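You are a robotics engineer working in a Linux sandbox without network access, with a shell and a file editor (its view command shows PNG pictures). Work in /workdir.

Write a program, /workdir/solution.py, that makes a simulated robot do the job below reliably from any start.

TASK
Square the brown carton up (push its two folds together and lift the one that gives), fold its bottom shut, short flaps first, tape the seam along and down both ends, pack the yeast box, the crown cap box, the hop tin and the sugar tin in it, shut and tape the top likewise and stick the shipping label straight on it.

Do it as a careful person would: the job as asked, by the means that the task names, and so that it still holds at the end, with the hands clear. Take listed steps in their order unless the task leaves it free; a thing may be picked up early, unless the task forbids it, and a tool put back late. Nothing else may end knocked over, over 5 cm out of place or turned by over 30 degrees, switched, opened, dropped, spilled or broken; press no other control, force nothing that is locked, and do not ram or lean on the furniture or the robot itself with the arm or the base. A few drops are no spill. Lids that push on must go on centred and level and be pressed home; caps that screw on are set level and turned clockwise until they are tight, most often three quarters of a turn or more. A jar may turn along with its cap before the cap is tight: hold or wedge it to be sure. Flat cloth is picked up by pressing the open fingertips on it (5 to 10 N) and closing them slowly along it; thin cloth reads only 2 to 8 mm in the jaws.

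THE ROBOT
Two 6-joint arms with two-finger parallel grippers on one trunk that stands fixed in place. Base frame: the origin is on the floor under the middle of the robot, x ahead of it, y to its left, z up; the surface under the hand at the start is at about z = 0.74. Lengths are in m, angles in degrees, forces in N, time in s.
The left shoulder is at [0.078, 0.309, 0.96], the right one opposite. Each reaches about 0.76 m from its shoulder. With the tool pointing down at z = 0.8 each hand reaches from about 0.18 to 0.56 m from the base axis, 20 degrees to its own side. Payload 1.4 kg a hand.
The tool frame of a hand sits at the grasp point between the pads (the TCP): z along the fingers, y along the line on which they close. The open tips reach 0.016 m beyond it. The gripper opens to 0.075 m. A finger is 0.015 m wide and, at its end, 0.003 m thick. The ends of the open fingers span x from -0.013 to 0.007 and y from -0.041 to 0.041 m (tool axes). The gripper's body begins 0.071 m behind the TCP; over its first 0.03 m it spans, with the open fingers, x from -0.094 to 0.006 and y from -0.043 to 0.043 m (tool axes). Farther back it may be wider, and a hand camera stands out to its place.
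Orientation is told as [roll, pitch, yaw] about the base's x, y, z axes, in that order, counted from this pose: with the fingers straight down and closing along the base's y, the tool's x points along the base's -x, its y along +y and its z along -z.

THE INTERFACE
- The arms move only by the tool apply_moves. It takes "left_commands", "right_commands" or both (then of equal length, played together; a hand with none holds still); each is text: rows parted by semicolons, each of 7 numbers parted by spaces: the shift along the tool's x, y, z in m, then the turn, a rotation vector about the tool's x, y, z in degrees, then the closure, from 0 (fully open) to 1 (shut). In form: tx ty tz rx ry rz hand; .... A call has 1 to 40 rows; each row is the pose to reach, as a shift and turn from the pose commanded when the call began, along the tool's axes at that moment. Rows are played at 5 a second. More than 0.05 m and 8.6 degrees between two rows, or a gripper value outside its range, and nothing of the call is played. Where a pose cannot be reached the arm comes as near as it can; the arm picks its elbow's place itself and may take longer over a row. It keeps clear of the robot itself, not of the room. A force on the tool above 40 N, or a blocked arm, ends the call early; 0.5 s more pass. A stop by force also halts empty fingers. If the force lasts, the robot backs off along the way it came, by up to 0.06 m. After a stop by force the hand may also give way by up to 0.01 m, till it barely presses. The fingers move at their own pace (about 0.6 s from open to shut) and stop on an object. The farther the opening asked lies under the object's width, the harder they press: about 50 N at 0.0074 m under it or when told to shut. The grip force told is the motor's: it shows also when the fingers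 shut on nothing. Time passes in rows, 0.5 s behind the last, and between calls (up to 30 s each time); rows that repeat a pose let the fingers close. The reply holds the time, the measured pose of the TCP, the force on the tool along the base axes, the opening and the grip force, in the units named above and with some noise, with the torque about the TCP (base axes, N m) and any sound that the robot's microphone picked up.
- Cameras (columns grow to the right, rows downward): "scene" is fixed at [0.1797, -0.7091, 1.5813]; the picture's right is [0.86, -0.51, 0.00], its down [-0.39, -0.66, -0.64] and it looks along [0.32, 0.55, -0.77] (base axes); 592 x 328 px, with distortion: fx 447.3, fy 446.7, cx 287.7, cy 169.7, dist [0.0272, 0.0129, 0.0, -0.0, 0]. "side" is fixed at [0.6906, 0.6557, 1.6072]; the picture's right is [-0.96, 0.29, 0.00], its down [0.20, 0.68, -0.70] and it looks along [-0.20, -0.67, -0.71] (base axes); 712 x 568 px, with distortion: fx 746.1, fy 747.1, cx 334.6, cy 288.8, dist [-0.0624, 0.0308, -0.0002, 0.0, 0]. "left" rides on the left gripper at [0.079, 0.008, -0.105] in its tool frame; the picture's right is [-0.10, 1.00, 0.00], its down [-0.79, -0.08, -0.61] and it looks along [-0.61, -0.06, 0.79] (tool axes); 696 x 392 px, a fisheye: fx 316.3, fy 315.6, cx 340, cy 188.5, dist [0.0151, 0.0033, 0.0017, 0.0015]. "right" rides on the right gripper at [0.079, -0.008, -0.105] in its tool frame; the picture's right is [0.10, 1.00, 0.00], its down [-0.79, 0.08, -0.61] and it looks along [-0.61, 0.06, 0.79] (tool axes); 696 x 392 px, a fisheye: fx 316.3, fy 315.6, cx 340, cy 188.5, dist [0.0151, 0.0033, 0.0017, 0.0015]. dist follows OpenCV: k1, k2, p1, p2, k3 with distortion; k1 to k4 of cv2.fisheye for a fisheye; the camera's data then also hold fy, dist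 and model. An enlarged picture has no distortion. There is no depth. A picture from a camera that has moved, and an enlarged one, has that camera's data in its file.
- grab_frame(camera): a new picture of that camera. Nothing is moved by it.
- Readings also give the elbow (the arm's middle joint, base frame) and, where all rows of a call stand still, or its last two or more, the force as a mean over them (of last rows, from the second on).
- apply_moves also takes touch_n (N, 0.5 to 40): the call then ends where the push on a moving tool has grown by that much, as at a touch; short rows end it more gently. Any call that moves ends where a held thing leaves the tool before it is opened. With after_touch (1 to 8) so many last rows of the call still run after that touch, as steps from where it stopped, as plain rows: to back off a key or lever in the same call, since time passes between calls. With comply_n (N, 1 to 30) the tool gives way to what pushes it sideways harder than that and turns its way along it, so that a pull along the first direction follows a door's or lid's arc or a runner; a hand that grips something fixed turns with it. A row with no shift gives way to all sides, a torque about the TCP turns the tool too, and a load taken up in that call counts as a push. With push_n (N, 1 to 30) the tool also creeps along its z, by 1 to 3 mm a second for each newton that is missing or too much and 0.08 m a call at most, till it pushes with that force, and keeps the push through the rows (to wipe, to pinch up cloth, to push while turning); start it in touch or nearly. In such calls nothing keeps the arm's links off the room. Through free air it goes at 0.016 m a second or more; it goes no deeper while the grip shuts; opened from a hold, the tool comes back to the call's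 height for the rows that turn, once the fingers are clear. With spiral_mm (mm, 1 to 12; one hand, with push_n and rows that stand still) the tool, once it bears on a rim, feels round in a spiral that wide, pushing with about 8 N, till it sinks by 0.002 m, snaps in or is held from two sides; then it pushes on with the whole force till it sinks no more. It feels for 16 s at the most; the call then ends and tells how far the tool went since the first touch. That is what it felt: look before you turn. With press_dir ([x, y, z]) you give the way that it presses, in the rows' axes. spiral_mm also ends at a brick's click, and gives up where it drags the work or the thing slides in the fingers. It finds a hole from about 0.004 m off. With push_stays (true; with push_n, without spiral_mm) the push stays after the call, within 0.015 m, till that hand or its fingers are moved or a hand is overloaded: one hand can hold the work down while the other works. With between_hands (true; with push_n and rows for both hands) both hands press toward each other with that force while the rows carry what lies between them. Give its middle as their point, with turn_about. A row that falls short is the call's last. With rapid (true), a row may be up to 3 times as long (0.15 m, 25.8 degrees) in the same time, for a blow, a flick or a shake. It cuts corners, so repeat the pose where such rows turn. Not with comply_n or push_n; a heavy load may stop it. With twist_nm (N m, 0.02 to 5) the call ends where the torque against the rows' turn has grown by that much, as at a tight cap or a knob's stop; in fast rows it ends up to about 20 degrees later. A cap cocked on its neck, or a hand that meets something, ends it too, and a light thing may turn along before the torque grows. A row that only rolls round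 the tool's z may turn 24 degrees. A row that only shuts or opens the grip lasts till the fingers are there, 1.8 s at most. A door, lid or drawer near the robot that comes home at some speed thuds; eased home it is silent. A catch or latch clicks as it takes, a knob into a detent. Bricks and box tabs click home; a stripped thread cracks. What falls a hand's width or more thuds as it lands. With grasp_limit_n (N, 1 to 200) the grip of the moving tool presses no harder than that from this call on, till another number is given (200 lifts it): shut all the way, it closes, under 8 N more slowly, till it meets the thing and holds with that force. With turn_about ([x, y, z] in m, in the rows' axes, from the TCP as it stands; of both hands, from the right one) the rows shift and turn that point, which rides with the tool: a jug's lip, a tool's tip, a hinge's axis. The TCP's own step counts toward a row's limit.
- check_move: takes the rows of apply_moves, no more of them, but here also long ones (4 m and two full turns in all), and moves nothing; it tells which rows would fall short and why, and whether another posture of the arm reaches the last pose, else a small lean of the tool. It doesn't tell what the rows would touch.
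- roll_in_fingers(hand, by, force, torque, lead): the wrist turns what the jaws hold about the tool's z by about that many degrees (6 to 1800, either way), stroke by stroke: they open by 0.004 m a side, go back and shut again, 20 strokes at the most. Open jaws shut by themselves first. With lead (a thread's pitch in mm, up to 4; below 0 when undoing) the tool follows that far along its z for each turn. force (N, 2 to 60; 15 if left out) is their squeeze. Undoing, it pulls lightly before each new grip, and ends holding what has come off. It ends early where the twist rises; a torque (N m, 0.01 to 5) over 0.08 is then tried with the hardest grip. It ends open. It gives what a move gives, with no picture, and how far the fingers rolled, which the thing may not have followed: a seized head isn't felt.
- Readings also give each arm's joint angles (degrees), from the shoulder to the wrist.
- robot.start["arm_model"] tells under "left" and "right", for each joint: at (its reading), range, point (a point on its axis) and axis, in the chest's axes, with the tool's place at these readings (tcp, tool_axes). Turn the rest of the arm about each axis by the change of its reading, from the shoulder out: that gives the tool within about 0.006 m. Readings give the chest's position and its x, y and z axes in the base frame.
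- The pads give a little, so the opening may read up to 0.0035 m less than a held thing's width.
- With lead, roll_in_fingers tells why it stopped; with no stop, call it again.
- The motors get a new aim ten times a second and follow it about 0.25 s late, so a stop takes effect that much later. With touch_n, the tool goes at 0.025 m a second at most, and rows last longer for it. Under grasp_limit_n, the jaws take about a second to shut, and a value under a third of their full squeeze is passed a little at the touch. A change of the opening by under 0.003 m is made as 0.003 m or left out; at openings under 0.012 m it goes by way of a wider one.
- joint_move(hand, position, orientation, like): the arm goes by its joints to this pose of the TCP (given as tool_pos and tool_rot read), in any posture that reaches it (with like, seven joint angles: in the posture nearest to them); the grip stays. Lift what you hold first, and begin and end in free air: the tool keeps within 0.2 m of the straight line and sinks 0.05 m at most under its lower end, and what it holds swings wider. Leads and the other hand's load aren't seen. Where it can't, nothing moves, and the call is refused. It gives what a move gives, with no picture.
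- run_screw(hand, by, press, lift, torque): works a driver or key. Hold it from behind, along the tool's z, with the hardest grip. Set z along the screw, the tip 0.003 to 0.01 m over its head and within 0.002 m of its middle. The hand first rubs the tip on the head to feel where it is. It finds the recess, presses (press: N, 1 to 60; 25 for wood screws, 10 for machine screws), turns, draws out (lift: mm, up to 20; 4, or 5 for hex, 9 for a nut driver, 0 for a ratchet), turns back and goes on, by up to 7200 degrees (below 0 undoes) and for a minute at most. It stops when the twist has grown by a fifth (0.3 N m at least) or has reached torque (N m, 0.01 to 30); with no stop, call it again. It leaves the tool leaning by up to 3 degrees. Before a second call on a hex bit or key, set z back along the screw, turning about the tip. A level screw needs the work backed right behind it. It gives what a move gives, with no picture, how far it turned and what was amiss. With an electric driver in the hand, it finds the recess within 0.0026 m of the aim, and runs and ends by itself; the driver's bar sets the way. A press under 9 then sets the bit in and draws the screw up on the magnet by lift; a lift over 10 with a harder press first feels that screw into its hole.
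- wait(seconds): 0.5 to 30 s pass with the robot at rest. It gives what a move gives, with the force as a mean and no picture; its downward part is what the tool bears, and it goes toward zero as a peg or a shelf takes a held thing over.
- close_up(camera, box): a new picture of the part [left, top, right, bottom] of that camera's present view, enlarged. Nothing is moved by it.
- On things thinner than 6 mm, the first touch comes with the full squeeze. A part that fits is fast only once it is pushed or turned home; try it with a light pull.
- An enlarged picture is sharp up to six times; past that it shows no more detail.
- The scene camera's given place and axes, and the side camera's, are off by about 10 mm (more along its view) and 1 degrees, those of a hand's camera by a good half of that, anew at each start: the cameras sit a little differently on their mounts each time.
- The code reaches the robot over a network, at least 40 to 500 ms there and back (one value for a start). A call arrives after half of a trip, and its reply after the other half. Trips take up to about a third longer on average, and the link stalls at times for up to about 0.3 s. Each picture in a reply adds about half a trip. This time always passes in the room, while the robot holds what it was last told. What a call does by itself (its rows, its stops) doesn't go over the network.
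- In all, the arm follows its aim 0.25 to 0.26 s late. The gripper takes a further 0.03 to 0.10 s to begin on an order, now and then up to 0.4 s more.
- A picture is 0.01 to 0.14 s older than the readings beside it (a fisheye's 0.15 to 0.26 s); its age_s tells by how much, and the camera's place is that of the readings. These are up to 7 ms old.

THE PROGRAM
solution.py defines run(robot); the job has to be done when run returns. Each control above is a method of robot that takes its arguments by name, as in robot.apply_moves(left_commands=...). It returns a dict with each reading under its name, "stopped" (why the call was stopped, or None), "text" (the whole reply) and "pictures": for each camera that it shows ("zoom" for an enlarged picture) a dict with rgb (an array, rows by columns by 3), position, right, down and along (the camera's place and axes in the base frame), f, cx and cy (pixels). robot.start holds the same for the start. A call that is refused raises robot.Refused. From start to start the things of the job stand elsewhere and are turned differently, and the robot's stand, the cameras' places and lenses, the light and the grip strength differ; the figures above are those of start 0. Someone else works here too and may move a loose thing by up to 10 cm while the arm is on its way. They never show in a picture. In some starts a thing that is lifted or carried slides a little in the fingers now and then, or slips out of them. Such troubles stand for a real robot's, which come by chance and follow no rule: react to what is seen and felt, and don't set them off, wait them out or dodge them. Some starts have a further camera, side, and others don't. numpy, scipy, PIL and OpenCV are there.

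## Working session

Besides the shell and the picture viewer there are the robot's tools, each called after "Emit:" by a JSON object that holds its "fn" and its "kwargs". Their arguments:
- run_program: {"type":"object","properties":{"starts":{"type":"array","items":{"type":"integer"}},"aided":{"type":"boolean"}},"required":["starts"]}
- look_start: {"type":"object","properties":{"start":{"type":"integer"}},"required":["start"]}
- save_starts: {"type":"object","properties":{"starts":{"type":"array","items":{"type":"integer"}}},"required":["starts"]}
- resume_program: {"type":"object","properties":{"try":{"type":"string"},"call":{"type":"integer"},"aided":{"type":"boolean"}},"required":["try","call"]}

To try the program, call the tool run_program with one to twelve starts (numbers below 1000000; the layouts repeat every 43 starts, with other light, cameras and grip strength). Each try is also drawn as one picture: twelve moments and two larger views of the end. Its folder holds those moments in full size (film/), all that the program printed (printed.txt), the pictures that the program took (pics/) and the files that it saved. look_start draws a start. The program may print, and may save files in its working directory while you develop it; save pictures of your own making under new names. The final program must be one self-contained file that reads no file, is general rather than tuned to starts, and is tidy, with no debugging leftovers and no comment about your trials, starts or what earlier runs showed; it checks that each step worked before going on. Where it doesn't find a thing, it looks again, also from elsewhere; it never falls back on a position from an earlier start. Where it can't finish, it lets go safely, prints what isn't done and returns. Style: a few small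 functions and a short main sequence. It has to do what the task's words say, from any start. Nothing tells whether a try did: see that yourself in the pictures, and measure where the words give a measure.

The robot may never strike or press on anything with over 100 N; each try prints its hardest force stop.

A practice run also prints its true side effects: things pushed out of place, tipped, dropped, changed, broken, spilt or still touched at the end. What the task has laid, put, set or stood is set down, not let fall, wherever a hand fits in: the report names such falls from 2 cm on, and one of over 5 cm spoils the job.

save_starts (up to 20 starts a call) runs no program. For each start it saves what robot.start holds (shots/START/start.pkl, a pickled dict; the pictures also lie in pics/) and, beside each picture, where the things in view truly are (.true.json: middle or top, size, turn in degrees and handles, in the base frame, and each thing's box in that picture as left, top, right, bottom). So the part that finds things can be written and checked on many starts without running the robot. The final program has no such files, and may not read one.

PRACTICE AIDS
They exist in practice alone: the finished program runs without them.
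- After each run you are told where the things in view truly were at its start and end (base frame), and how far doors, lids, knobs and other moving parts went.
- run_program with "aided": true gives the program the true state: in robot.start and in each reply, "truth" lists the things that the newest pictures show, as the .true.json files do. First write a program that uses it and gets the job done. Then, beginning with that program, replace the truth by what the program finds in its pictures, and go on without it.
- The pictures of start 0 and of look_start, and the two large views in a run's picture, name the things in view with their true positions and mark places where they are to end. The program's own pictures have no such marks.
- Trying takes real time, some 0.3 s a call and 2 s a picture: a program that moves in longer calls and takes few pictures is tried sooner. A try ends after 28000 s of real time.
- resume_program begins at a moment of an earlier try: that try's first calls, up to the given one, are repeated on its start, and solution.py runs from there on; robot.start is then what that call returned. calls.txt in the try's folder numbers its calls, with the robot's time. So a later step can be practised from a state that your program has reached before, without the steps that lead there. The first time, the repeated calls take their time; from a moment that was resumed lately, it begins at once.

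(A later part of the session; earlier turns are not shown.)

```bash
cd /workdir && cat src/c_survey.py src/d_goods.py
```

```text
'## Looking round'
'# Places (x, y, z) and turns (roll, pitch, yaw) of the left hand; the right hand mirrors them.'
SURVEY=((.27,.3,1.,0,-8,0),(.4,.3,.97,0,-10,0),(.36,.16,.89,-10,5,-25),(.33,.27,.89,-30,5,10),(.34,.28,.9,-15,-45,-75),(.31,.4,.9,20,-45,-60),(.27,.21,.9,35,-45,-45),(.27,.15,1.05,10,-15,-75))
WATCH=(.29,.26,1.07,20,-35,-75)
OVERLOOK=((.27,.3,1.02,0,-12,0),(.38,.36,1.,0,-18,15),(.36,.24,1.06,0,-28,-25),WATCH)
'# Points on the outside of an open hand, in its own frame.'
HAND_POINTS=[(x,k*y,z) for k in(1,-1) for x,y,z in((.007,.041,.016),(-.013,.041,.016),(.007,.047,-.02),(-.05,.047,-.025),(.006,.05,-.07),(-.094,.05,-.065),(.06,.015,-.095),(.1,.02,-.095),(.1,.02,-.13),(-.094,.04,-.17),(.005,.04,-.17))]
def mirrored(arm,x,y,z,roll,pitch,yaw): return shift(x,arm.side*y,z)@rz(arm.side*yaw)@ry(pitch)@rx(arm.side*roll)@DOWN
def distance(points,shape):
    """How far the nearest of the points is from the shape."""
    poses,half=shape;off=abs(np.einsum('nmi,mij->nmj',np.asarray(points)[:,None]-poses[:,:3,3],poses[:,:3,:3]))-half
    return(np.linalg.norm(np.maximum(off,0),axis=2)+np.minimum(off.max(2),0)).min()
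def joined(*shapes): return tuple(np.concatenate(part) for part in zip(*shapes))
class Job(Body):
    """The robot, and what it knows of the things on the table."""
    def __init__(self,robot):
        super().__init__(robot);self.carton,self.gun,self.label=Carton(),Gun(),Label();self.table=self.gun_home=None
        self.goods=[Good('yeast box','blue',(.0425,.025,.015)),Good('crown cap box','red',(.04,.026,.02)),Good('hop tin','green',(.027,.027,.02)),Good('sugar tin','yellow',(.025,.025,.019))]
        self.loose=[self.carton,self.gun,self.label,*self.goods]
    def bench(self,x,y,heading=0):
        """A working place, shifted to suit the table."""
        return spot(x+np.clip(self.table.near-.29,-.03,.045),y+np.clip((self.table.left-.56)/3,-.06,0),heading)
    def clutter(self,*but):
        """The robot's stand, the back of the table and all that lies on it, as one shape."""
        fixed=blocks((shift(self.table.far,0,TABLE)@ry(20)@shift(.1,0,.15),(.1,1,.15)),(shift(0,0,TABLE),(.18,1,.12)))
        return joined(fixed,*[thing.feeder() if thing is self.label else thing.shape(thing.values) for thing in self.loose if thing not in but])
    def stayed(self,thing):
        """Look at a thing again and measure it; tells whether it is still about where it was."""
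        was=thing.frame;need(thing.find(self.look()),f'the {thing.name} was not found again')
        return all(apart(was,thing.frame)<(.012,6))
    def hover(self,thing,ways):
        """Take the hands to a thing, and follow it if it has been moved in the meantime."""
        for _ in range(4):
            self.go(ways(),hold=1)
            if self.stayed(thing): return
        raise Trouble(f'the {thing.name} does not stay in its place')
    def watch(self,*arms):
        """Stand hands aside, with their cameras on the carton."""
        self.go({arm:(mirrored(arm,*WATCH),0) for arm in arms or self.arms},hold=1)
def look_round(job,postures):
    views=[]
    for posture in postures:
        job.go({arm:(mirrored(arm,*posture),0) for arm in job.arms},hold=1);views+=job.look('left','right')
    return views+job.look('scene')
def find_all(job,views):
    """Find all loose things, each in the views of the hand on its side; gives those that were not seen."""
    far={thing:job.right if thing in job.goods else None if thing is job.carton else job.left for thing in job.loose}
    return [thing for thing in job.loose if not thing.find([view for view in views if not view.arm or view.arm is not far[thing]],job.table)]
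def survey(job):
    """Look round with both hands, calibrate on the flat carton and find everything."""
    views=look_round(job,SURVEY);need(calibrate(job,views,job.carton)>.8,'the carton was not seen clearly')
    job.table=table_edges([view for view in views if view.arm])
    missing=find_all(job,views) and find_all(job,views+look_round(job,OVERLOOK))
    need(not missing,'not found: '+', '.join(thing.name for thing in missing));job.gun_home=job.gun.frame
'## The goods'
SLOTS={'yeast box':(.033,.007),'crown cap box':(-.033,.007),'hop tin':(.033,.037),'sugar tin':(-.033,.047)}
def over(arm,M,z=.88):
    """The way to a pose, up over the things on the table and down again."""
    now=arm.aim;return [raised(now,max(0,z-now[2,3])),raised(M,max(0,z-M[2,3])),M]
def roominess(arm,clutter,M,lift=.07):
    """How comfortably an open hand can come down to M: over 0 if its joints and the things round it allow that."""
    ease=arm.ease(M,raised(M,lift));points=move(M,HAND_POINTS)
    return ease/400 if ease<0 else min(ease/400,.02,distance(points,clutter)-.004,points[2:,2].min()-TABLE-.004)
def grip_on(good,yaw,pitch=0):
    """A pose of the hand in the good's frame."""
    return rz(yaw)@shift(z=2*good.half[2]-(.012 if pitch else .007))@ry(pitch)@DOWN
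def yaws(good): return range(0,360,15) if good.tin else(0,180)
def best_grip(job,good,pitches=(0,)):
    """The most comfortable grip on a good, upright if that will do; None if there is none."""
    clutter=job.clutter(good)
    for pitch in pitches:
        grips=[grip_on(good,yaw,pitch) for yaw in yaws(good)];room=[roominess(job.left,clutter,good.frame@grip) for grip in grips]
        if max(room)>.003: return grips[np.argmax(room)]
def rake(job,good):
    """Draw a good that is out of reach nearer, with a finger's pad on its top."""
    arm=job.left;clutter=job.clutter(good);top=move(good.frame,(0,0,2*good.half[2]));back=shoulder(1)-top;bearing=np.arctan2(back[1],back[0])/DEG
    pads=[tip(top,rz(bearing+aside)@ry(lean)@rz(90*k)@DOWN,(0,-k*.011,.016)) for aside in(-20,0,20) for lean in(35,45,55,65) for k in(1,-1)]
    M=max(pads,key=lambda M:arm.ease(M,raised(M,.03)))
    pulls=[.1*np.array((cos(bearing+aside),sin(bearing+aside),0)) for aside in(0,-25,25,-50,50)]
    pull=max(pulls,key=lambda d:min(.05,distance([top+t*d-(0,0,.028) for t in(.5,1)],clutter)))
    job.go({arm:[(pose,.7) for pose in over(arm,raised(M,.03))]},hold=1)
    if not job.stayed(good): return
    job.go({arm:[M,*[arm.loaded(shift(*t*pull)@M,(0,0,-3)) for t in(0,.5,1)]]},speed=.06)
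    job.go({arm:raised(arm.pose,.08)},hold=1);good.values[:2]+=pull[:2];job.stayed(good)
def take(job,good,pitches=(0,)):
    """Grip a good with the left hand, drawing it nearer first if need be; gives the hand's pose in its frame."""
    arm=job.left
    for _ in range(6):
        grip=best_grip(job,good,pitches)
        if grip is None: rake(job,good);continue
        job.go({arm:[(M,0) for M in over(arm,good.frame@raised(grip,.07))]},hold=1)
        if not job.stayed(good): continue
        job.go({arm:good.frame@grip},speed=.1,hold=1)
        if abs(job.grip(arm,20)-2*good.half[1])<.006: return grip
        job.go({arm:[(None,0),None,raised(arm.aim,.07)]},grasp_limit_n=200)
    raise Trouble(f'the {good.name} could not be gripped')
def in_store(job,good,place):
    """Whether a good at that place is clear of the work on the carton, and well on the table."""
    x,y,_=move(spot(*place),ring(*good.half[:2],0,1) if not good.tin else ring(.023,.023,0,1)).T
    return job.bench(0,.26)[1,3]<y.min() and y.max()<job.table.left-.005 and x.min()>job.table.near+.005
def store(job,good):
    """Set a good aside, where the left hand can later take it from straight above."""
    arm=job.left;grip=take(job,good,(0,-15,15,-30,30,-45,45));clutter=job.clutter(good)
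    def suits(place):
        roomy=in_store(job,good,place) and distance(move(spot(*place),ring(*good.half[:2],.005)),clutter)>.026
        return roomy and min(roominess(arm,clutter,spot(*place)@G) for G in(grip,grip_on(good,0)))>.003
    places=grid(np.arange(max(.26,job.table.near+.035),.6,.015),job.table.left-np.arange(.035,.3,.015),np.arange(0,360,30))
    place=next(filter(suits,sorted(places,key=lambda p:p[0]-1.5*p[1])),None)
    need(place is not None,f'there is no room for the {good.name}');M=spot(*place)@grip
    job.go({arm:over(arm,raised(M,.02),TABLE+.085)});job.go({arm:M},speed=.08,hold=1);need(arm.gap>.03,f'the {good.name} slipped')
    job.go({arm:[(None,0),None,raised(M,.07)]},hold=1,grasp_limit_n=200);good.values=place;job.stayed(good)
def clear_bench(job):
    """Set aside the goods that lie in the way or far off; on a narrow table, set all of them close together."""
    job.watch(job.right);narrow=(job.table.left-job.bench(0,.26)[1,3])*(.6-job.table.near)<.06
    for good in sorted(job.goods,key=lambda good:np.linalg.norm(good.values[:2]-shoulder(1)[:2])):
        if narrow or not in_store(job,good,good.values) or best_grip(job,good) is None: store(job,good)
```

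```bash
cd /workdir && cat src/e_square.py src/y_main.py src/z_dev.py
```

```text
'## Squaring the carton up'
def clear_of_table(poses,grip,corners,gap):
    """The hand's poses, raised till the corners of what it holds by `grip` clear the table."""
    return [raised(M,max(0,TABLE+gap-move(M@inv(grip),corners)[:,2].min())) for M in poses]
def slide_flat(job):
    """Slide the flat carton to the middle of the bench under two fingertips."""
    carton,goal=job.carton,job.bench(.42,.025)
    def finger(arm):
        poses=[tip((x,arm.side*y,.013),rx(-arm.side*lean)@ry(-pitch)@DOWN) for y in(.155,.12) for x in(0,-.05) for lean in(10,18) for pitch in(0,15)]
        return max(poses,key=lambda P:min(12,arm.ease(carton.frame@raised(P,.04),carton.frame@P,goal@P)))
    for _ in range(3):
        job.hover(carton,lambda:{arm:[(M,1) for M in over(arm,carton.frame@raised(finger(arm),.05))] for arm in job.arms})
        if all(apart(carton.frame,goal)<(.02,5)): return
        start,fingers=carton.frame,{arm:finger(arm) for arm in job.arms}
        job.go({arm:[start@P,*[arm.loaded(between(start,goal,t)@P,(0,0,-4)) for t in(0,.5,1)]] for arm,P in fingers.items()},speed=.06,spin=20,hold=1)
        job.go({arm:raised(arm.pose,.05) for arm in job.arms});carton.values[:3]=*goal[:2,3],0;job.stayed(carton)
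    raise Trouble('the carton did not slide to the middle')
def lift_fold(job):
    """Push the right fold against the left hand, lift it and pinch it; gives the hand's pose in the flat carton's frame."""
    left,right,carton=job.left,job.right,job.carton;stop=tip((-.02,.213,.002),rx(-12)@DOWN@rz(90))
    def tilted(angle): return carton.frame@shift(y=.205)@rx(-angle)@shift(y=-.205)
    def hook(angle,depth): return tip(move(tilted(angle),(-.02,depth-.205,.001)),carton.frame@rx(-25)@rz(60)@ry(-90)@rz(-90)@DOWN,(0,-.02,.016))
    job.hover(carton,lambda:{left:(carton.frame@shift(0,.005,.05)@stop,0),right:[raised(right.aim,.02),(raised(hook(0,-.025),.06),.5)]})
    job.go({left:left.loaded(carton.frame@stop,(0,0,-1)),right:hook(0,-.018)},speed=.08)
    job.go({right:[raised(hook(0,depth),-.004) for depth in(-.012,.025)]},speed=.04,hold=1)
    job.go({right:[hook(angle,.025+.0006*angle) for angle in range(5,26,5)]},speed=.1,hold=1)
    job.go({right:(right.aim@shift(y=-.014),1)},speed=.03,hold=3,grasp_limit_n=200)
    need(right.gap>.005,'the fold was missed');return inv(tilted(25))@right.aim
def stand_up(job):
    """Stand the flat carton on its top flaps, held by its right fold."""
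    left,right,carton=job.left,job.right,job.carton;grip=lift_fold(job);place=job.bench(.367,-.01,90)
    end=shift(*place[:2,3],TABLE+.1355)@ry(90)@shift(z=-.007)@grip
    job.go({left:[shift(0,.02,.08)@left.aim,mirrored(left,*WATCH)]})
    way=clear_of_table([between(right.aim,end,t) for t in np.linspace(0,1,11)],grip,ring(.1355,.205,0,1),.025)
    job.go({right:way+[raised(end,.003)]},speed=.1,spin=30,hold=1)
    job.go({right:(None,.8)},hold=2);need(job.grip(right)>.005,'the carton slipped')
    carton.stance,carton.values=BOTTOM_UP,np.r_[place[:2,3],90,178,0,0,0,0];job.stayed(carton)
def strip(job,arm,edge):
    """Feel for the long flap, which stands a little proud of the other layer, draw it aside and grip it farther down."""
    frame,k,lift=job.carton.frame,arm.side,-.004
    def at(along,out,up): return shift(*frame[:3,:3]@(k*along,k*out,up+lift))@edge
    for _ in range(14):
        job.go({arm:[(None,.7),at(0,0,0),None,(None,1)]},speed=.08,hold=2)
        if not .001<arm.gap<.006: lift+=.002 if arm.gap>.003 else -.003;continue
        job.go({arm:[at(0,.005,0),(at(0,.011,0),.825)]},speed=.03,hold=1)
        job.go({arm:[at(0,.013,-.02),at(.06,.005,-.04)]},speed=.05,hold=1)
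        job.go({arm:(at(.06,0,-.04),1)},hold=2)
        if .001<arm.gap<.006: return
        job.go({arm:[(None,.7),at(.06,0,.01),at(0,0,.01)]},speed=.1);lift-=.003
    raise Trouble('the layers of the carton did not part')
def pull_open(job):
    """Take a long flap in each hand and pull the walls apart, well past square, so that they spring back to square."""
    left,right,carton=job.left,job.right,job.carton;frame=carton.frame
    def edge(arm,along,up,lean): return frame@tip((arm.side*along,arm.side*.004,.2715+up),rz(-90)@rx(-arm.side*lean)@rz(-90)@DOWN)
    job.go({left:[(edge(left,.145,.03,25),.3),edge(left,.065,.02,25)]});strip(job,left,edge(left,.065,0,25))
    job.go({right:[(None,.5),None,edge(right,.185,-.025,45),edge(right,.065,-.006,30)]},speed=.12);strip(job,right,edge(right,.065,0,30))
    grips={arm:inv(frame)@arm.aim for arm in job.arms}
    def held(arm,angle): return frame@shift(y=-.0001*angle)@rz(.2*max(0,angle-90))@shift(*arm.side*.085*np.array((cos(angle)-1,sin(angle),0)))@grips[arm]
    job.go({arm:[held(arm,angle) for angle in range(10,131,10)] for arm in job.arms},speed=.12);job.wait(20)
    job.go({arm:[held(arm,angle) for angle in range(120,89,-10)] for arm in job.arms},speed=.12,hold=1)
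    job.go({arm:[(None,.5),None,raised(arm.aim@shift(z=-.03),.03)] for arm in job.arms});job.watch()
    carton.values[[0,3]]=carton.values[0]+.009,90;job.stayed(carton);need(abs(carton.values[3]-90)<10,'the carton is not square')
def square_up(job):
    slide_flat(job);stand_up(job);pull_open(job)
'## The job'
STEPS=(('looking round',survey),('making room',clear_bench),('squaring the carton up',square_up))
def attempt(job,step):
    try: step(job);return True
    except Trouble as trouble: log('TROUBLE',trouble)
def give_up(job,todo): pass
# ---------------- development harness (not part of the final program)
import pickle,base64,zlib,time,traceback
from PIL import Image
np.set_printoptions(precision=3,suppress=True,linewidth=250)
class Dev: gauge=None;agree=[];t=0;n=0;k=0;truth={};job=None;step='';file=open('log.txt','a');dry=False
def log(*a): Dev.file.write('[%d %.0fs] '%(Dev.n,Dev.t)+' '.join(str(x) for x in a)+'\n');Dev.file.flush()
def mm(v): return '('+' '.join('%d'%round(x*1000) for x in v)+')'
class Spy:
    def __init__(s,robot): s.robot=robot;s.start=robot.start;s.Refused=robot.Refused
    def __getattr__(s,name):
        def call(**kw):
            r=getattr(s.robot,name)(**kw);Dev.n+=1;Dev.t=r.get('time_s',Dev.t);Dev.last=r
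            for t in r.get('truth',[]): Dev.truth[t['name']]=dict(t,n=Dev.n)
            return r
        return call
def true_of(name,key='centre'):
    t=Dev.truth.get(name);return t and t.get(key)
def flaps(r): return ' '.join('%s%.0f'%(''.join(w[0] for w in t['name'].split()[2:]),t['now']) for t in sorted(r.get('truth',[]),key=lambda t:t['name']) if 'now' in t and(abs(t['now'])>1.5))
def snap(tag='',cam='side',at=None,rad=.25):
    "debug picture"
    if Dev.dry or not SNAPS: return
    if cam not in Dev.cams: cam='scene'
    if at is None and cam=='side': at=(.42,0,.85);rad=.36
    if at is None: r=Dev.job.robot.grab_frame(camera=cam)
    else:
        p=Dev.cams[cam];d=np.asarray(at)-p['position'];z=d@p['along'];H,W=p['shape'][:2]
        u=p['cx']+p['f']*(d@p['right'])/z;v=p['cy']+p['f']*(d@p['down'])/z;k=p['f']*rad/z
        r=Dev.job.robot.close_up(camera=cam,box=[int(x) for x in(max(0,u-k),max(0,v-k*.7),min(W,u+k),min(H,v+k*.7))])
    Dev.k+=1;n='s%03d_%s_%s'%(Dev.n,Dev.step,tag);Image.fromarray(list(r['pictures'].values())[0]['rgb']).save(n+'.jpg',quality=88);log('   snap',n,flaps(r))
_play=Body.play
def play(self,tracks,**o):
    try: _play(self,tracks,**o)
    finally:
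        r=Dev.last;ex=[l for l in r['text'].split('\n') if not re.match(r'(time_s|stops so far|left_|right_|chest|(left|right) joints allow|truth|$)',l)]
        log('  play',len(next(iter(tracks.values()))),o or '',*['%s %s e%s %.0fdeg F%s g%.1f q%s'%(a.name[0].upper(),mm(a.pose[:3,3]),mm(a.reading[:3,3]-a.sent[:3,3]),apart(a.reading,a.sent)[1],mm(np.array(r.get(a.name+'_mean force',r[a.name+'_contact_force']))/1000),a.gap*1000,mm(a.q/DEG/1000)) for a in tracks],*ex)
Body.play=play
_View=View.__init__
def view_init(s,picture,pose,arm=None,q=None):
    _View(s,picture,pose,arm,q);s.picture=picture
    if Dev.job and not Dev.dry:
        s.n=Dev.n;n='v%03d_%s'%(Dev.n,arm.name if arm else 'scene');Image.fromarray(picture['rgb']).save(n+'.png',compress_level=1)
        pickle.dump(dict(p={k:v for k,v in picture.items() if k!='rgb'},pose=pose,q=s.q,arm=arm and arm.name,step=Dev.step,truth=Dev.last.get('truth'),tools=[a.pose for a in Dev.job.arms]),open(n+'.pkl','wb'))
View.__init__=view_init
def freeze(job):
    import io
    f=io.BytesIO();P=pickle.Pickler(f);names={id(v):k for k,v in globals().items() if isinstance(v,type) or k in('FLAT','BOTTOM_UP','ON_END','UPRIGHT')};names[id(job.robot)]='robot'
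    P.persistent_id=lambda o:names.get(id(o)) if names.get(id(o)) in('robot','FLAT','BOTTOM_UP','ON_END','UPRIGHT','Job','Arm','Carton','Good','Gun','Label','Table') else None
    P.dump(job);return f.getvalue()
def thaw(data,robot=None):
    import io
    U=pickle.Unpickler(io.BytesIO(data));U.persistent_load=lambda k:robot if k=='robot' else globals()[k];return U.load()
def checkpoint(index,name):
    job=Dev.job;job.wait(.5);pickle.dump((index,freeze(job),Dev.n,Dev.cams,Dev.gauge),open('ck_%s.pkl'%name,'wb'));log('CHECKPOINT',name,Dev.n)
def truly(thing):
    "true values of a thing, from the pictures of the last few calls"
    T={k:t for k,t in Dev.truth.items() if t['n']>Dev.n-(30 if Dev.step=='survey' else 3)}
    def true(name,off=(0,0,0),a=0):
        t=T.get(name)
        return t and np.r_[move(spot(*t['centre'][:2],t['yaw']+a),off)[:2],t['yaw']+a]
    if isinstance(thing,Gun): return true('red tape gun',(.141,-.046,0))
    if isinstance(thing,Label): return true('shipping label',a=90)
    if isinstance(thing,Good): return true(thing.name)
    if thing.stance is FLAT: return true('brown carton',(0,-.085,0),90)
    a,b=T.get('brown carton'),T.get('brown carton back wall')
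    if a and b: return np.r_[np.add(a['centre'],b['centre'])[:2]/2,a['yaw']]
_find=Thing.find;_fit=fit
def fit(*a,**k): r=_fit(*a,**k);Dev.agree.append(round(float(r[2]),2));return r
def find(thing,views,table=None):
    Dev.agree=[];was=None if thing.values is None else thing.values.copy();ok=_find(thing,views,table);t=truly(thing)
    if ok and t is not None and Dev.gauge is None: Dev.gauge=thing.values[:2]-t[:2]
    log('  find',thing.name,Dev.agree,ok and '%s %s'%(mm(thing.values[:2]),mm(thing.values[2:]/1000)),'moved',ok and was is not None and mm(thing.values[:2]-was[:2]),'ERR' if ok and t is not None else '',*([mm(thing.values[:2]-t[:2]-Dev.gauge),'%.0f'%wrap(thing.values[2]-t[2],180)] if ok and t is not None else []),
        flaps({'truth':[t for t in Dev.truth.values() if t['n']>Dev.n-3]}) if isinstance(thing,Carton) and thing.stance is not FLAT else '')
    for v in views:
        if hasattr(v,'n') and len(views)<4: pickle.dump((thing.name,was,thing.values,getattr(thing,'stance',None),getattr(thing,'other_flaps',None)),open('f%03d.pkl'%Dev.n,'wb'))
    return ok
Thing.find=find
def run(robot):
    robot=Spy(robot);first=0
    if STATE:
        first,d,Dev.n,Dev.cams,Dev.gauge=pickle.loads(zlib.decompress(base64.b64decode(STATE)));job=thaw(d,robot)
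    else: job=Job(robot);Dev.cams={k:dict({a:b for a,b in p.items() if a!='rgb'},shape=p['rgb'].shape) for k,p in robot.start['pictures'].items()}
    Dev.job=job
    try:
        for i,(what,step) in enumerate(STEPS):
            if i<first: continue
            Dev.step=step.__name__;log('STEP',i,Dev.step);t=time.process_time();ok=attempt(job,step);log('cpu %.0f'%(time.process_time()-t))
            if not ok: log('GAVE UP',Dev.step);snap('gaveup');give_up(job,[w for w,_ in STEPS[i:]]);return
            if i==0: log('table',np.array(job.table))
            checkpoint(i+1,'%02d_%s'%(i,Dev.step));snap('end')
            if i==STOP: break
        log('DONE')
    except Exception:
        log('CRASH',traceback.format_exc())
        if Dev.dry: raise
```

```bash
cd /workdir && cat mk.py dry.py stubs.py dall.sh off.py mont.py; cat lg.sh lg2.sh last.sh
```

```text
"""python3 mk.py [stop=N] [ck=path] [snaps=0] [x=extra.py] -> solution.py with the development harness"""
import sys,base64,zlib,glob
o=dict(a.split('=') for a in sys.argv[1:])
src=''.join(open(f).read()+'\n' for f in sorted(glob.glob('/workdir/src/[a-z]_*.py')))
src+='STATE=%r\nSTOP=%s\nSNAPS=%s\n'%(base64.b64encode(zlib.compress(open(o['ck'],'rb').read())).decode() if 'ck' in o else None,o.get('stop'),o.get('snaps',1))
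if 'x' in o: src+=open(o['x']).read()
compile(src,'s','exec');open('/workdir/solution.py','w').write(src)
"""kinematic dry run of solution.py: python3 dry.py START[,START..|all] [v] [look]"""
import sys,pickle,os,re,numpy as np
sys.path.insert(0,'/workdir/dev')
import tr
LI,SX,SF,SM,BEAM=pickle.load(open('/workdir/dev/spheres.pkl','rb'))
os.makedirs('/tmp/dry',exist_ok=True);os.chdir('/tmp/dry')
SRC=compile(open('/workdir/solution.py').read(),'/workdir/solution.py','exec')
ALL=pickle.load(open('/workdir/layouts.pkl','rb'))
def one(start):
    open('log.txt','w').close();N={'__name__':'sol'};exec(SRC,N);Dev=N['Dev'];Dev.dry=True
    chain,solve,inv,shift,turn,DEG,unit,spot,move,apart=(N[k] for k in 'chain solve inv shift turn DEG unit spot move apart'.split())
    st=pickle.load(open(f'/workdir/shots/{start}/start.pkl','rb'));W=ALL[start];out={}
    def warn(kind,value,*more):
        k=(Dev.step,kind)
        if k not in out or value<out[k][0]: out[k]=(value,'#%d'%(Dev.n+1),*more)
    def spheres(side,q,c):
        M,P,A=chain(side,q);F=[];T=lambda p,R:np.r_[np.c_[R,p],[[0,0,0,1]]]
        for i in(1,2):
            x=unit(P[i+1]-P[i]);F.append(T(P[i],np.c_[x,A[1],np.cross(x,A[1])]))
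        F+=[T(P[4],np.c_[A[4],A[1],np.cross(A[4],A[1])]),T(P[5],np.c_[A[4],np.cross(A[5],A[4]),A[5]]),M]
        F=np.array(F)[LI];x=SX[:,:3]+(1-c)*SF[:,None]*(0,.0375,0)
        return np.einsum('nij,nj->ni',F[:,:3,:3],x)+F[:,:3,3]
    class Fake:
        class Refused(Exception): pass
        start=st;t=0
        def __init__(s): s.m={n:[N['Arm'](n,k,st).reading,0] for n,k in(('left',1),('right',-1))}
        def reply(s):
            r=dict(text='',stopped=None,time_s=s.t)
            for n,(M,g) in s.m.items():
                q=solve(1 if n=='left' else -1,M)
                r.update({n+'_tool_pos':M[:3,3],n+'_tool_rot':N['Rotation'].from_matrix((M@N['DOWN'])[:3,:3]).as_euler('xyz',degrees=True),n+'_joint angles':np.insert(q/DEG,2,0),n+'_contact_force':[0,0,0],n+'_finger_gap':max(.003,.075*(1-g))})
            return r
        def apply_moves(s,**kw):
            Q={}
            for n,side in(('left',1),('right',-1)):
                c,g=s.m[n];Q[n]=[spheres(side,solve(side,c),g)];was=c
                for x in kw.get(n+'_commands','').split(';'):
                    if not x: continue
                    x=np.array(x.split(),float);M=c@shift(*x[:3])@turn(x[3:6]*DEG);q=solve(side,M);d=apart(was,M);was=M
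                    if d[0]>.05 or d[1]>8.6: warn(n+' ROW TOO LONG',-1,d)
                    e=np.minimum(q-N['LIMITS'][:,0],N['LIMITS'][:,1]-q)/DEG
                    if e.min()<0: warn(n+' limit',round(e.min()),'j%d'%(e.argmin()+1))
                    if apart(chain(side,q)[0],M)[0]>.002: warn(n+' TOO FAR',-1)
                    Q[n].append(spheres(side,q,x[6]));s.m[n]=[M,x[6]]
            rows=max(map(len,Q.values()))-1
            for i in range(1,rows+1):
                P={n:Q[n][min(i,len(Q[n])-1)] for n in Q}
                g=np.linalg.norm(P['left'][:,None]-P['right'][None],axis=2)-SX[:,3][:,None]-SX[:,3]-SM
                if g.min()<.015: warn('arms',round(g.min()*1000),i,tuple(map(int,np.unravel_index(g.argmin(),g.shape))))
                for n,a in P.items():
                    if len(Q[n])==1: continue
                    b=(np.linalg.norm(np.maximum(np.c_[a[:,0]-.173,a[:,2]-.852],0),axis=1)-SX[:,3])[3:].min();t=(a[:,2]-SX[:,3]-.74)[:20].min()
                    if b<.01: warn(n+' beam',round(b*1000),i)
                    if t<.008: warn(n+' table',round(t*1000),i)
                    for name,(poses,half) in N['obstacles'](Dev.job,W).items():
                        d=np.abs(np.einsum('nmi,mij->nmj',a[:,None]-poses[:,:3,3],poses[:,:3,:3]))-half
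                        d=(np.linalg.norm(np.maximum(d,0),axis=2)+np.minimum(d.max(2),0)-SX[:,3:4])[SF==0]
                        if d.min()<.002: warn(n+' '+name,round(d.min()*1000),i,tuple(map(int,np.unravel_index(d.argmin(),d.shape))))
            s.t+=rows/5+.7;return s.reply()
        def wait(s,seconds): s.t+=seconds;return s.reply()
        def joint_move(s,hand,position,orientation,like=None):
            s.m[hand][0]=shift(*position)@turn(N['Rotation'].from_euler('xyz',orientation,degrees=True).as_rotvec())@N['DOWN'];s.t+=2;return s.reply()
        def grab_frame(s,camera): s.t+=.4;return dict(text='',pictures={camera:st['pictures'][camera]})
    joints=N['Arm'].joints;order=N['Arm'].order
    def checked(arm,M):
        d=apart(arm.true(joints(arm,M)),M)
        if d[0]>.002 or d[1]>3: warn(arm.name+' clamp',-round(d[1]),'%dmm'%(d[0]*1000),M[:3,3].round(2),(joints(arm,M)/DEG).round().astype(int))
        return order(arm,M)
    N['Arm'].order=checked
    exec(open('/workdir/stubs.py').read(),dict(N=N,W=W,warn=warn,np=np,LOOK='look' in sys.argv))
    f=Fake()
    try: N['run'](f)
    except Exception as e:
        if 'v' in sys.argv: raise
        warn('CRASH',repr(e))
    print('start %d: %d calls %.0f s'%(start,Dev.n,f.t),'' if 'v' in sys.argv else '| '.join('%s %s %s'%(*k,v[0]) for k,v in out.items()))
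    if 'v' in sys.argv:
        for k,v in out.items(): print('  ',*k,*v)
if __name__=='__main__':
    import warnings;warnings.simplefilter('ignore')
    for s in range(43) if sys.argv[1]=='all' else map(int,sys.argv[1].split(',')): one(s)
N['need']=lambda c,w:c or not any(k in str(w) for k in('no room','no way')) or warn(w,-1)
def obstacles(job,W):
    if not job.table or job.gun_home is None: return {}
    o={'card':tuple(a[:1] for a in job.clutter()),'feeder':job.label.feeder()}
    if job.carton.stance is not N['FLAT']: o['carton']=job.carton.shape(job.carton.values)
    if not getattr(job,'holds_gun',0): o['gun']=job.gun.shape(job.gun.values)
    o.update({g.name:g.shape(g.values) for g in job.goods if g in job.loose})
    return o
N['obstacles']=obstacles
if not LOOK:
    class V:
        def __init__(s,picture,pose,arm=None,q=None): s.pose,s.arm,s.q=pose,arm,q
    N['View']=V
    def calibrate(job,views,carton): carton.values=np.r_[W['flat'],2,0,0,0,0];return 1
    def find(thing,views,table=None):
        if thing.values is None: thing.values=np.array(W[thing.name.replace('tape ','')],float)
        return True
    N['Thing'].find=find;N.update(calibrate=calibrate,table_edges=lambda v:N['Table'](*np.subtract(W['edges'],.01)))
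    grip=N['Body'].grip
    def fake_grip(job,arm,limit=200):
        grip(job,arm,limit);return .051 if limit==20 else .008
    N['Body'].grip=fake_grip
    rake=N['rake']
    def counted(job,good): warn('rake '+good.name,1);rake(job,good)
    N['rake']=counted
    store=N['store']
    def stored(job,good):
        store(job,good);warn('store '+good.name[:5],'%d,%d,%d'%(*good.values[:2]*100,good.values[2]))
    if 'v' in __import__('sys').argv: N['store']=stored
#!/bin/bash
cd /workdir; (python3 dry.py $(seq -s, 0 2 42) > /tmp/d0 & python3 dry.py $(seq -s, 1 2 41) > /tmp/d1; wait); cat /tmp/d0 /tmp/d1 | sort -k2 -n | sed -E "s/square_up right table [01]//; s/clear_bench //g; s/square_up //g; s/ calls//; s/start //; s/: [0-9]+ [0-9]+ s/:/; $1" | sed -E 's/\| *\|/|/g; s/: *\|/:/; s/\| *$//' | grep -vE '^[0-9]+: *$' | tr '\n' ';'; echo
"""offline helpers: from off import *"""
import pickle,os,glob,sys
os.makedirs('/tmp/dry',exist_ok=True);os.chdir('/tmp/dry')
import subprocess
exec(''.join(open(f).read()+'\n' for f in sorted(glob.glob('/workdir/src/[a-z]_*.py')))+'STATE=None;STOP=None;SNAPS=0\n',globals())
from PIL import Image,ImageDraw
def rd(p): return sorted(glob.glob('/workdir/runs/'+p))[-1]
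def load_job(run,name='00'):
    return thaw(pickle.load(open(sorted(glob.glob(rd(run)+'/ck_%s*.pkl'%name))[-1],'rb'))[1])
def load_views(run,job,lo=0,hi=9999,step=None):
    V=[]
    for f in sorted(glob.glob(rd(run)+'/v*.pkl'),key=lambda f:int(f.split('/v')[-1].split('_')[0])):
        n=int(f.split('/v')[-1].split('_')[0])
        if not lo<=n<=hi: continue
        d=pickle.load(open(f,'rb'))
        if step and d['step']!=step: continue
        p=dict(d['p'],rgb=np.array(Image.open(f[:-3]+'png')));arm=d['arm'] and getattr(job,d['arm'])
        v=View(p,arm.camera(d['q']) if arm else job.scene,arm,d['q']);v.n=n;v.truth={t['name']:t for t in d['truth'] or []};v.tools=d['tools'];v.extra=d;V.append(v)
    return V
def draw(view,shapes=(),crop=None,size=400,ink=None,edges=None,points=None):
    rgb=view.picture['rgb'] if ink is None else np.uint8(np.repeat(view.ink(ink)[...,None],3,2)*200+view.picture['rgb']*.2)
    H,W=rgb.shape[:2];box=(0,0,W,H)
    if crop is not None:
        c=view.project(np.array(crop[0]));r=view.focal[0]*crop[1]/np.linalg.norm(crop[0]-view.pose[:3,3]);box=(c[0]-r,c[1]-r*.75,c[0]+r,c[1]+r*.75)
    k=size/(box[2]-box[0]);im=Image.fromarray(rgb).transform((size,int((box[3]-box[1])*k)),Image.EXTENT,box,Image.BICUBIC);D=ImageDraw.Draw(im)
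    px=lambda p:(p+.5-box[:2])*k
    for shape,col in zip(shapes,('lime','magenta','cyan','yellow')):
        for pose,half in zip(*shape):
            for a,i,j in np.ndindex(3,2,2):
                P=move(pose,(np.roll((0.,2*i-1,2*j-1),a)+np.outer(np.linspace(-1,1,8),np.eye(3)[a]))*half)
                if (move(inv(view.pose),P)[:,2]>0).all(): D.line([tuple(p) for p in px(view.project(P))],fill=col)
    for p in(edges.pixels if edges else [] if points is None else view.project(points)): x,y=px(p);D.ellipse((x-1,y-1,x+1,y+1),fill='red')
    D.text((2,2),'%s %s'%(getattr(view,'n',''),view.arm.name if view.arm else 'scene'),fill='yellow');return im
def sheet(ims,cols,out='/workdir/m.png'):
    w=max(i.width for i in ims);h=max(i.height for i in ims);S=Image.new('RGB',(w*cols,h*-(-len(ims)//cols)))
    for k,i in enumerate(ims): S.paste(i,(k%cols*w,k//cols*h))
    S.save(out)
import sys
from PIL import Image,ImageDraw
def mont(files,cols=3,w=600,out='/workdir/m.png',label=True):
    ims=[Image.open(f).convert('RGB') for f in files]
    ims=[i.resize((int(i.width*k),int(i.height*k)),Image.LANCZOS) for i in ims for k in [min(w/i.width,.8*w/i.height)]]
    hs=[max(i.height for i in ims[a:a+cols]) for a in range(0,len(ims),cols)]
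    W=Image.new('RGB',(w*cols,sum(hs)))
    for k,(i,f) in enumerate(zip(ims,files)):
        if label: ImageDraw.Draw(i).text((3,3),f.split('/')[-1],fill='yellow')
        W.paste(i,((k%cols)*w,sum(hs[:k//cols])))
    W.save(out)
if __name__=='__main__':
    mont(sys.argv[3:],int(sys.argv[1]),int(sys.argv[2]))
#!/bin/bash
# newest run's log without joint angles
d=$(ls -dt /workdir/runs/*/ | head -1); sed 's/ q \[[^]]*\]//g; s/brown carton //; s/  */ /g; s/\[ /[/g' $d/log.txt | cut -c1-${1:-260}
#!/bin/bash
/workdir/lg.sh 400 | sed -E 's/[lrfb]bf [0-9.]+; //g; s/[lrb]w [0-9.]+;? ?//g' | grep -v '\] play' | tr '\n' ' ' | sed -E 's/\[[0-9]+ [0-9]+s\]/|/g; s/ +/ /g'; echo
#!/bin/bash
# usage: last.sh cols width [glob] : montage of the newest run's snaps
d=$(ls -dt /workdir/runs/*/ | head -1); rm -f /workdir/m.png
python3 /workdir/mont.py ${1:-3} ${2:-500} $(ls $d${3:-s[0-9]*}.png); echo $d
```

```bash
cd /workdir && cat dev/lib.py
```

```text
def gunpose(s,z,phi):
    c,n=np.cos(np.radians(phi)),np.sin(np.radians(phi))
    return T((s,0,z),np.array([(-c,0,-n),(-n,0,c),(0,1,0)]).T)
COM=np.array((-.11,.04,0))
def carrying(h,G,grip,F=(0,0,0),W=4.):
    """command that brings the held gun to G while its roller pushes with F"""
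    M=G@grip;q=h.joints(M);_,P,A=h.kin.chain(q)
    return h.kin.fk(q+(np.cross(A,at(G,COM)-P)@(0,0,W)+np.cross(A,G[:3,3]-P)@np.asarray(F,float))/KP)
def presser(F,sg,a,half,z,r=.062,lean=32):
    c,s=np.cos(np.radians(a)),np.sin(np.radians(a));n=np.array((0,sg*c,s))
    return F@tip(np.array((0,sg*(half-r*s),z+r*c))+.008*n,rot('x',-lean*sg)@rot('z',-90*sg)@R0,(-.003,0,.010)),F[:3,:3]@n
def spin(deg): return T((0,0,0),rot('z',deg))
def square(F,near):
    """the box frame, turned by half a turn if that brings its heading nearer"""
    return F if F[:3,0]@rot('z',near)[:,0]>0 else F@spin(180)
GRIPB=T((-.188,.029,-.004),rot('y',-15)@rot('z',180)@R0)
def leaning(lx,ly,yaw=0):
    "the hand stands off its tips by lx degrees along x and ly along y; the jaws close along y turned by yaw"
    return frame(-unit((np.tan(np.radians(lx)),np.tan(np.radians(ly)),1)),rot('z',yaw)@(0,1,0))
def ease(h,Ms): return min(margin(ik(h.side,M)) for M in Ms)
def turn_box(F,F1,z,lift=.02,half=.085,sides=(1,-1)):
    "F: x along the seam"
    opts=[]
    for h in(B.L,B.R):
      for G in(F1,F1@spin(180))[:len(sides)]:
        for sg in sides:
          for yaw in(0,180):
            for lean in range(-40,41,10):
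                P=tip((.02*np.sign(lean),sg*half,z),leaning(lean,0,yaw));Fs=[shifted(between(F,G,t),(0,0,lift)) for t in np.linspace(0,1,5)]
                opts.append((ease(h,[f@P for f in Fs]+[shifted(f@P,(0,0,.02)) for f in(Fs[0],Fs[-1])]),h,P,Fs,G,(h.name,sg,yaw,lean)))
    m,h,P,Fs,G,tag=max(opts,key=lambda o:o[0]);log('turn',m,tag)
    B.go({h:[(shifted(F@P,(0,0,.045)),.4),F@P]});B.go({h:(None,1)},hold=2)
    B.go({h:[f@P for f in Fs]+[G@P]},v=.1,w=30,hold=1)
    B.go({h:[(None,.4),(None,.4),shifted(h.cmd,(0,0,.04))]})
def side_grip(sg,pitch,a=68):
    "the hand on side sg (+1 left) points inward by a, its camera toward the box"
    M=frame((0,-sg*np.sin(np.radians(a)),-np.cos(np.radians(a))),(-sg,0,0))
    return rot('y',-pitch)@(M if M[1,0]*sg<0 else M@rot('z',180))
def quarter(P0,P1,corners,push=8):
    "both hands squeeze the long walls at P0 and carry that point to P1"
    def ways(Ps,off=0,f=0):
        return {h:[loaded(h,P@tip((0,h.side*(.089+off),0),side_grip(h.side,65),(0,0,.016)),P[:3,:3]@(0,-h.side*f,0)) for P in Ps] for h in(B.L,B.R)}
    B.go({h:[(w[0],.3)] for h,w in ways([shifted(P0,(0,0,.06))],.05).items()})
    B.go(ways([P0],.03),hold=1);snap('side')
    B.go(ways([P0]),v=.06);B.go(ways([P0],0,push),v=.06,hold=1);snap('side')
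    Ps=clear([between(P0,P1,t) for t in np.linspace(0,1,10)],np.eye(4),corners,.015)
    B.go(ways(Ps[:6],0,push),v=.1,w=25);snap('side')
    B.go(ways(Ps[6:],0,push),v=.1,w=25);B.go(ways([shifted(P1,(0,0,-.002))],0,push),v=.05,hold=1);snap('side')
    B.go(ways([P1]),v=.06);B.go(ways([P1],.03),v=.1);B.go(ways([shifted(P1,(0,0,.06))],.06));snap('side')
def tilted(th): return rot('y',-th)@rot('z',180)@R0
def body_x(th): return -(.092*np.cos(np.radians(th))-.105*np.sin(np.radians(th))-.094*np.cos(np.radians(th))-.09*np.sin(np.radians(th)))/2
def find(n):
    for c in('side','scene','left'):
        t=truth(B.robot.grab_frame(camera=c))
        if n in t: return t[n]
def pack(h,n,F,y,floor):
    t=find(n);sz=t['size'];log(n,t['centre'],t['yaw'],sz);w=min(sz[:2]);G=T((0,0,sz[2]-.006),tilted(0))
    yaws=range(0,360,15) if 'tin' in n else np.array((0,180))+t['yaw']+90*(sz[1]>sz[0])
    I=max([T((*t['centre'][:2],.74),rot('z',a)) for a in yaws],key=lambda I:ease(h,[I@G,shifted(I@G,(0,0,.06))]))
    loose=1-(w+.012)/.075
    B.go({h:[(shifted(I@G,(0,0,.07)),0)]});B.go({h:I@G},v=.1,hold=1);B.go({h:(None,1)},hold=5,grasp_limit_n=20)
    z=sz[2]-.006;E=lambda x,y,dz,th=0:F@T((x,y,z+dz),tilted(th))
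    way=[E(-.015,0,.215,-10),E(-.008,0,.17,-5),E(0,y*.5,.10),E(0,y,floor+.045)]
    up=shifted(I@G,(0,0,.06));mid=T((.36,.3,.99),rot('y',-15)@F[:3,:3]@tilted(-15))
    B.go({h:[up,mid,way[0]]},hold=1)
    B.go({h:way[1:]},v=.12,hold=1)
    B.go({h:[E(0,y,floor+.001)]},v=.06,hold=2);zoom('side',at(F,(0,0,.12)),.2)
    B.go({h:(None,loose)},hold=2);B.go({h:way[::-1]},v=.15);B.go({h:mid});show(B.robot.grab_frame(camera='left'))
def park(h,n,xy,th):
    t=find(n);sz=t['size'];G=T((0,0,sz[2]-.012),tilted(th));yaws=range(0,360,15)
    I,P=[max([T((*c[:2],.74),rot('z',a)) for a in yaws],key=lambda I:ease(h,[I@G,shifted(I@G,(0,0,.04))])) for c in(t['centre'],xy)]
    B.go({h:[(I@shifted(G,(.03,0,.06)),0)]});B.go({h:I@G},v=.1,hold=1);B.go({h:(None,1)},hold=5,grasp_limit_n=20);snap('side')
    B.go({h:[shifted(I@G,(0,0,.04)),shifted(P@G,(0,0,.06)),shifted(P@G,(0,0,.004))]},hold=2)
    B.go({h:[(None,0),(None,0),P@shifted(G,(.03,0,.07))]})
def hinge(F,deg,half,z,along=0):
    "frame on a flap's hinge: y the way it folds (deg from the box's x), z up"
    return F@spin(deg-90)@T((along,-half,z),np.eye(3))
def on_flap(Hg,M,a,r=.066,o=(0,0,.012)):
    return tip(at(Hg,(0,r*np.sin(np.radians(a)),r*np.cos(np.radians(a)))),M,o)
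def flap_angle(h,Hg,o=(0,0,.012)):
    p=at(np.linalg.inv(Hg),where(h,o));return np.degrees(np.arctan2(p[1],p[2])),np.hypot(*p[1:])
def led(h,G): return h.kin.fk(h.joints(G)+h.joints(h.cmd)-h.q)
def fold(jobs,a0,force,r=.066,cam='side',step=22,out=.02):
    "jobs: hand, hinge, tool axes as a function of the angle, last angle"
    B.go({h:(None,1) for h,*_ in jobs},grasp_limit_n=200);was=-99;more=0
    B.go({h:[shifted(on_flap(Hg,M(a0),a0,r),Hg[:3,:3]@d) for d in((0,-out,.05),(0,-out,0),(0,0,0))] for h,Hg,M,e in jobs})
    def push(h,Hg,M,a,f): return loaded(h,on_flap(Hg,M(a),a,r),f*Hg[:3,:3]@(0,np.cos(np.radians(a)),-np.sin(np.radians(a))))
    while more<5:
        A={h:flap_angle(h,Hg)[0] for h,Hg,M,e in jobs};todo=[j for j in jobs if A[j[0]]<j[3]-6]
        log('   a,r',*['%.0f %.0f'%tuple(np.multiply(flap_angle(h,Hg),(1,1000))) for h,Hg,M,e in jobs],'more',more);show(B.robot.grab_frame(camera=cam))
        if not todo: break
        a=np.mean([A[j[0]] for j in todo]);more+=1.5*(a-was<5);was=a;a+=step
        B.go({h:push(h,Hg,M,min(a,e),force*np.clip((a-a0-15)/35,.2,1)+more) for h,Hg,M,e in todo},v=.12,hold=1)
    snap(cam)
def unfold(jobs,a1=30,r=.066):
    B.go({h:[on_flap(Hg,M(a),a,r) for a in np.linspace(flap_angle(h,Hg)[0],a1,4)]+[shifted(on_flap(Hg,M(a1),a1,r),(0,0,.05))] for h,Hg,M,e in jobs},v=.15)
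def rest(*hs): B.go({h:T((.33,h.side*.27,.98),rot('y',-20)@R0) for h in hs})
def gunframe(*guess):
    t=None if DRY else find('red tape gun')
    x,y,a=guess if t is None else(*t['centre'][:2],t['yaw']);return T((x,y,.769),rot('z',a))@T((.141,-.046,0),np.eye(3))
def take_gun(G):
    R=B.R;B.go({R:[(shifted(G@GRIPB,(0,0,.1)),.2),shifted(G@GRIPB,(0,0,.03))]});B.go({R:G@GRIPB},v=.06,hold=1)
    B.go({R:(None,1)},hold=3,grasp_limit_n=200)
    B.go({R:[carrying(R,shifted(G,(0,0,z)),GRIPB) for z in(.01,.1)]},v=.08,hold=1)
def lay_gun(G):
    R=B.R;B.go({R:[carrying(R,shifted(G,(0,0,z)),GRIPB) for z in(.1,.02)]},hold=1)
    B.go({R:[carrying(R,G,GRIPB),G@GRIPB]},v=.05,hold=1)
    B.go({R:[(None,.3),(None,.3),shifted(G@GRIPB,(0,0,.1))]})
def tape(F,H,G):
    L,R=B.L,B.R
    def press(z,f): return loaded(L,F@tip((.075,0,H+z),leaning(35,0,180)),(0,0,-f))
    def gun(s,z,phi,fs=0,fz=0): return carrying(R,F@gunpose(s,z,phi),GRIPB,F[:3,:3]@(fs,0,fz))
    def step(way,c=None,v=.05):
        B.go({R:[gun(*a) for a in way]},v=v,hold=2);G=np.linalg.inv(F)@R.pose@np.linalg.inv(GRIPB)
        t=truth(zoom('side',at(F,c),.11) if c else B.robot.grab_frame(camera='side')).get('red tape gun')
        log('roller',G[:3,3],'phi %.0f'%np.degrees(np.arctan2(-G[2,0],-G[0,0])),'true',t and at(np.linalg.inv(F),t['centre'])+G[:3,:3]@(.141,-.046,0),*extra(B.last))
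    B.go({L:[(press(.09,0),.05),press(.055,0)]},hold=1);snap('left')
    B.go({L:[(press(.04,4),.05),(press(.028,12),.25),(press(.014,14),.38),(press(0,17),.45)]},v=.05,hold=2)
    B.go({R:[carrying(R,T((.45,-.22,.92),between(G,F@gunpose(0,0,85),.5)[:3,:3]),GRIPB),shifted(gun(-.17,H+.01,85),(0,-.1,.02)),gun(-.165,H,85),gun(-.16,H-.05,85)]},hold=2);snap('left');snap('right')
    checkpoint('t0',F=F)
    step([(-.1365,H-.05,85,0,0),(-.1365,H-.05,85,10,0)],(-.11,0,H))
    step([(-.1365,H-.02,85,9,2),(-.1365,H-.005,82,7,3),(-.136,H+.015,80,0,4)])
    step([(-.125,H+.02,78,1,2),(-.105,H+.02,78,2,0),(-.105,H+.0125,78,1,-8)])
    step([(-.05,H+.0125,80,3,-8)],(-.08,0,H));snap('left')
    P=tip((.02,-.062,H),leaning(10,-42,90),(.003,0,.016))
    B.go({L:[L.pose,shifted(L.pose,(-.015,.01,.015))]},v=.05)
    B.go({L:[(F@shifted(P,(.03,-.03,.025)),0),F@shifted(P,(0,0,.015)),F@P,loaded(L,F@P,(0,0,-9))]},v=.1,hold=1);snap('side')
    step([(.05,H+.0125,55,1,-8),(.105,H+.0125,42,1,-8)],v=.06)
    B.go({L:loaded(L,F@P,(0,0,-18))});c=(.1,0,H-.01)
    checkpoint('t1',F=F)
    step([(.11,H+.0125,40,0,0),(.145,H+.012,38),(.145,H-.015,38)],v=.08)
    step([(.1365,H-.015,38,-10,0),(.1365,H-.055,38,-10,-1)],c,v=.06)
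    step([(.1365,H-.07,60,-8,-3)],c)
    step([(.15,H-.06,50,0,0),(.18,H+.04,55,0,0)],c,v=.1)
    B.go({L:[L.pose,shifted(L.pose,(0,.02,.04))]});snap('side')
    B.go({R:[carrying(R,g,GRIPB) for g in(F@T((0,.16,0),np.eye(3))@gunpose(.1,H+.06,55),T((.42,-.22,.95),between(G,F@gunpose(0,0,55),.5)[:3,:3]))]})
def flat(p,roll): return rot('y',p-90)@rot('z',roll)@R0
```

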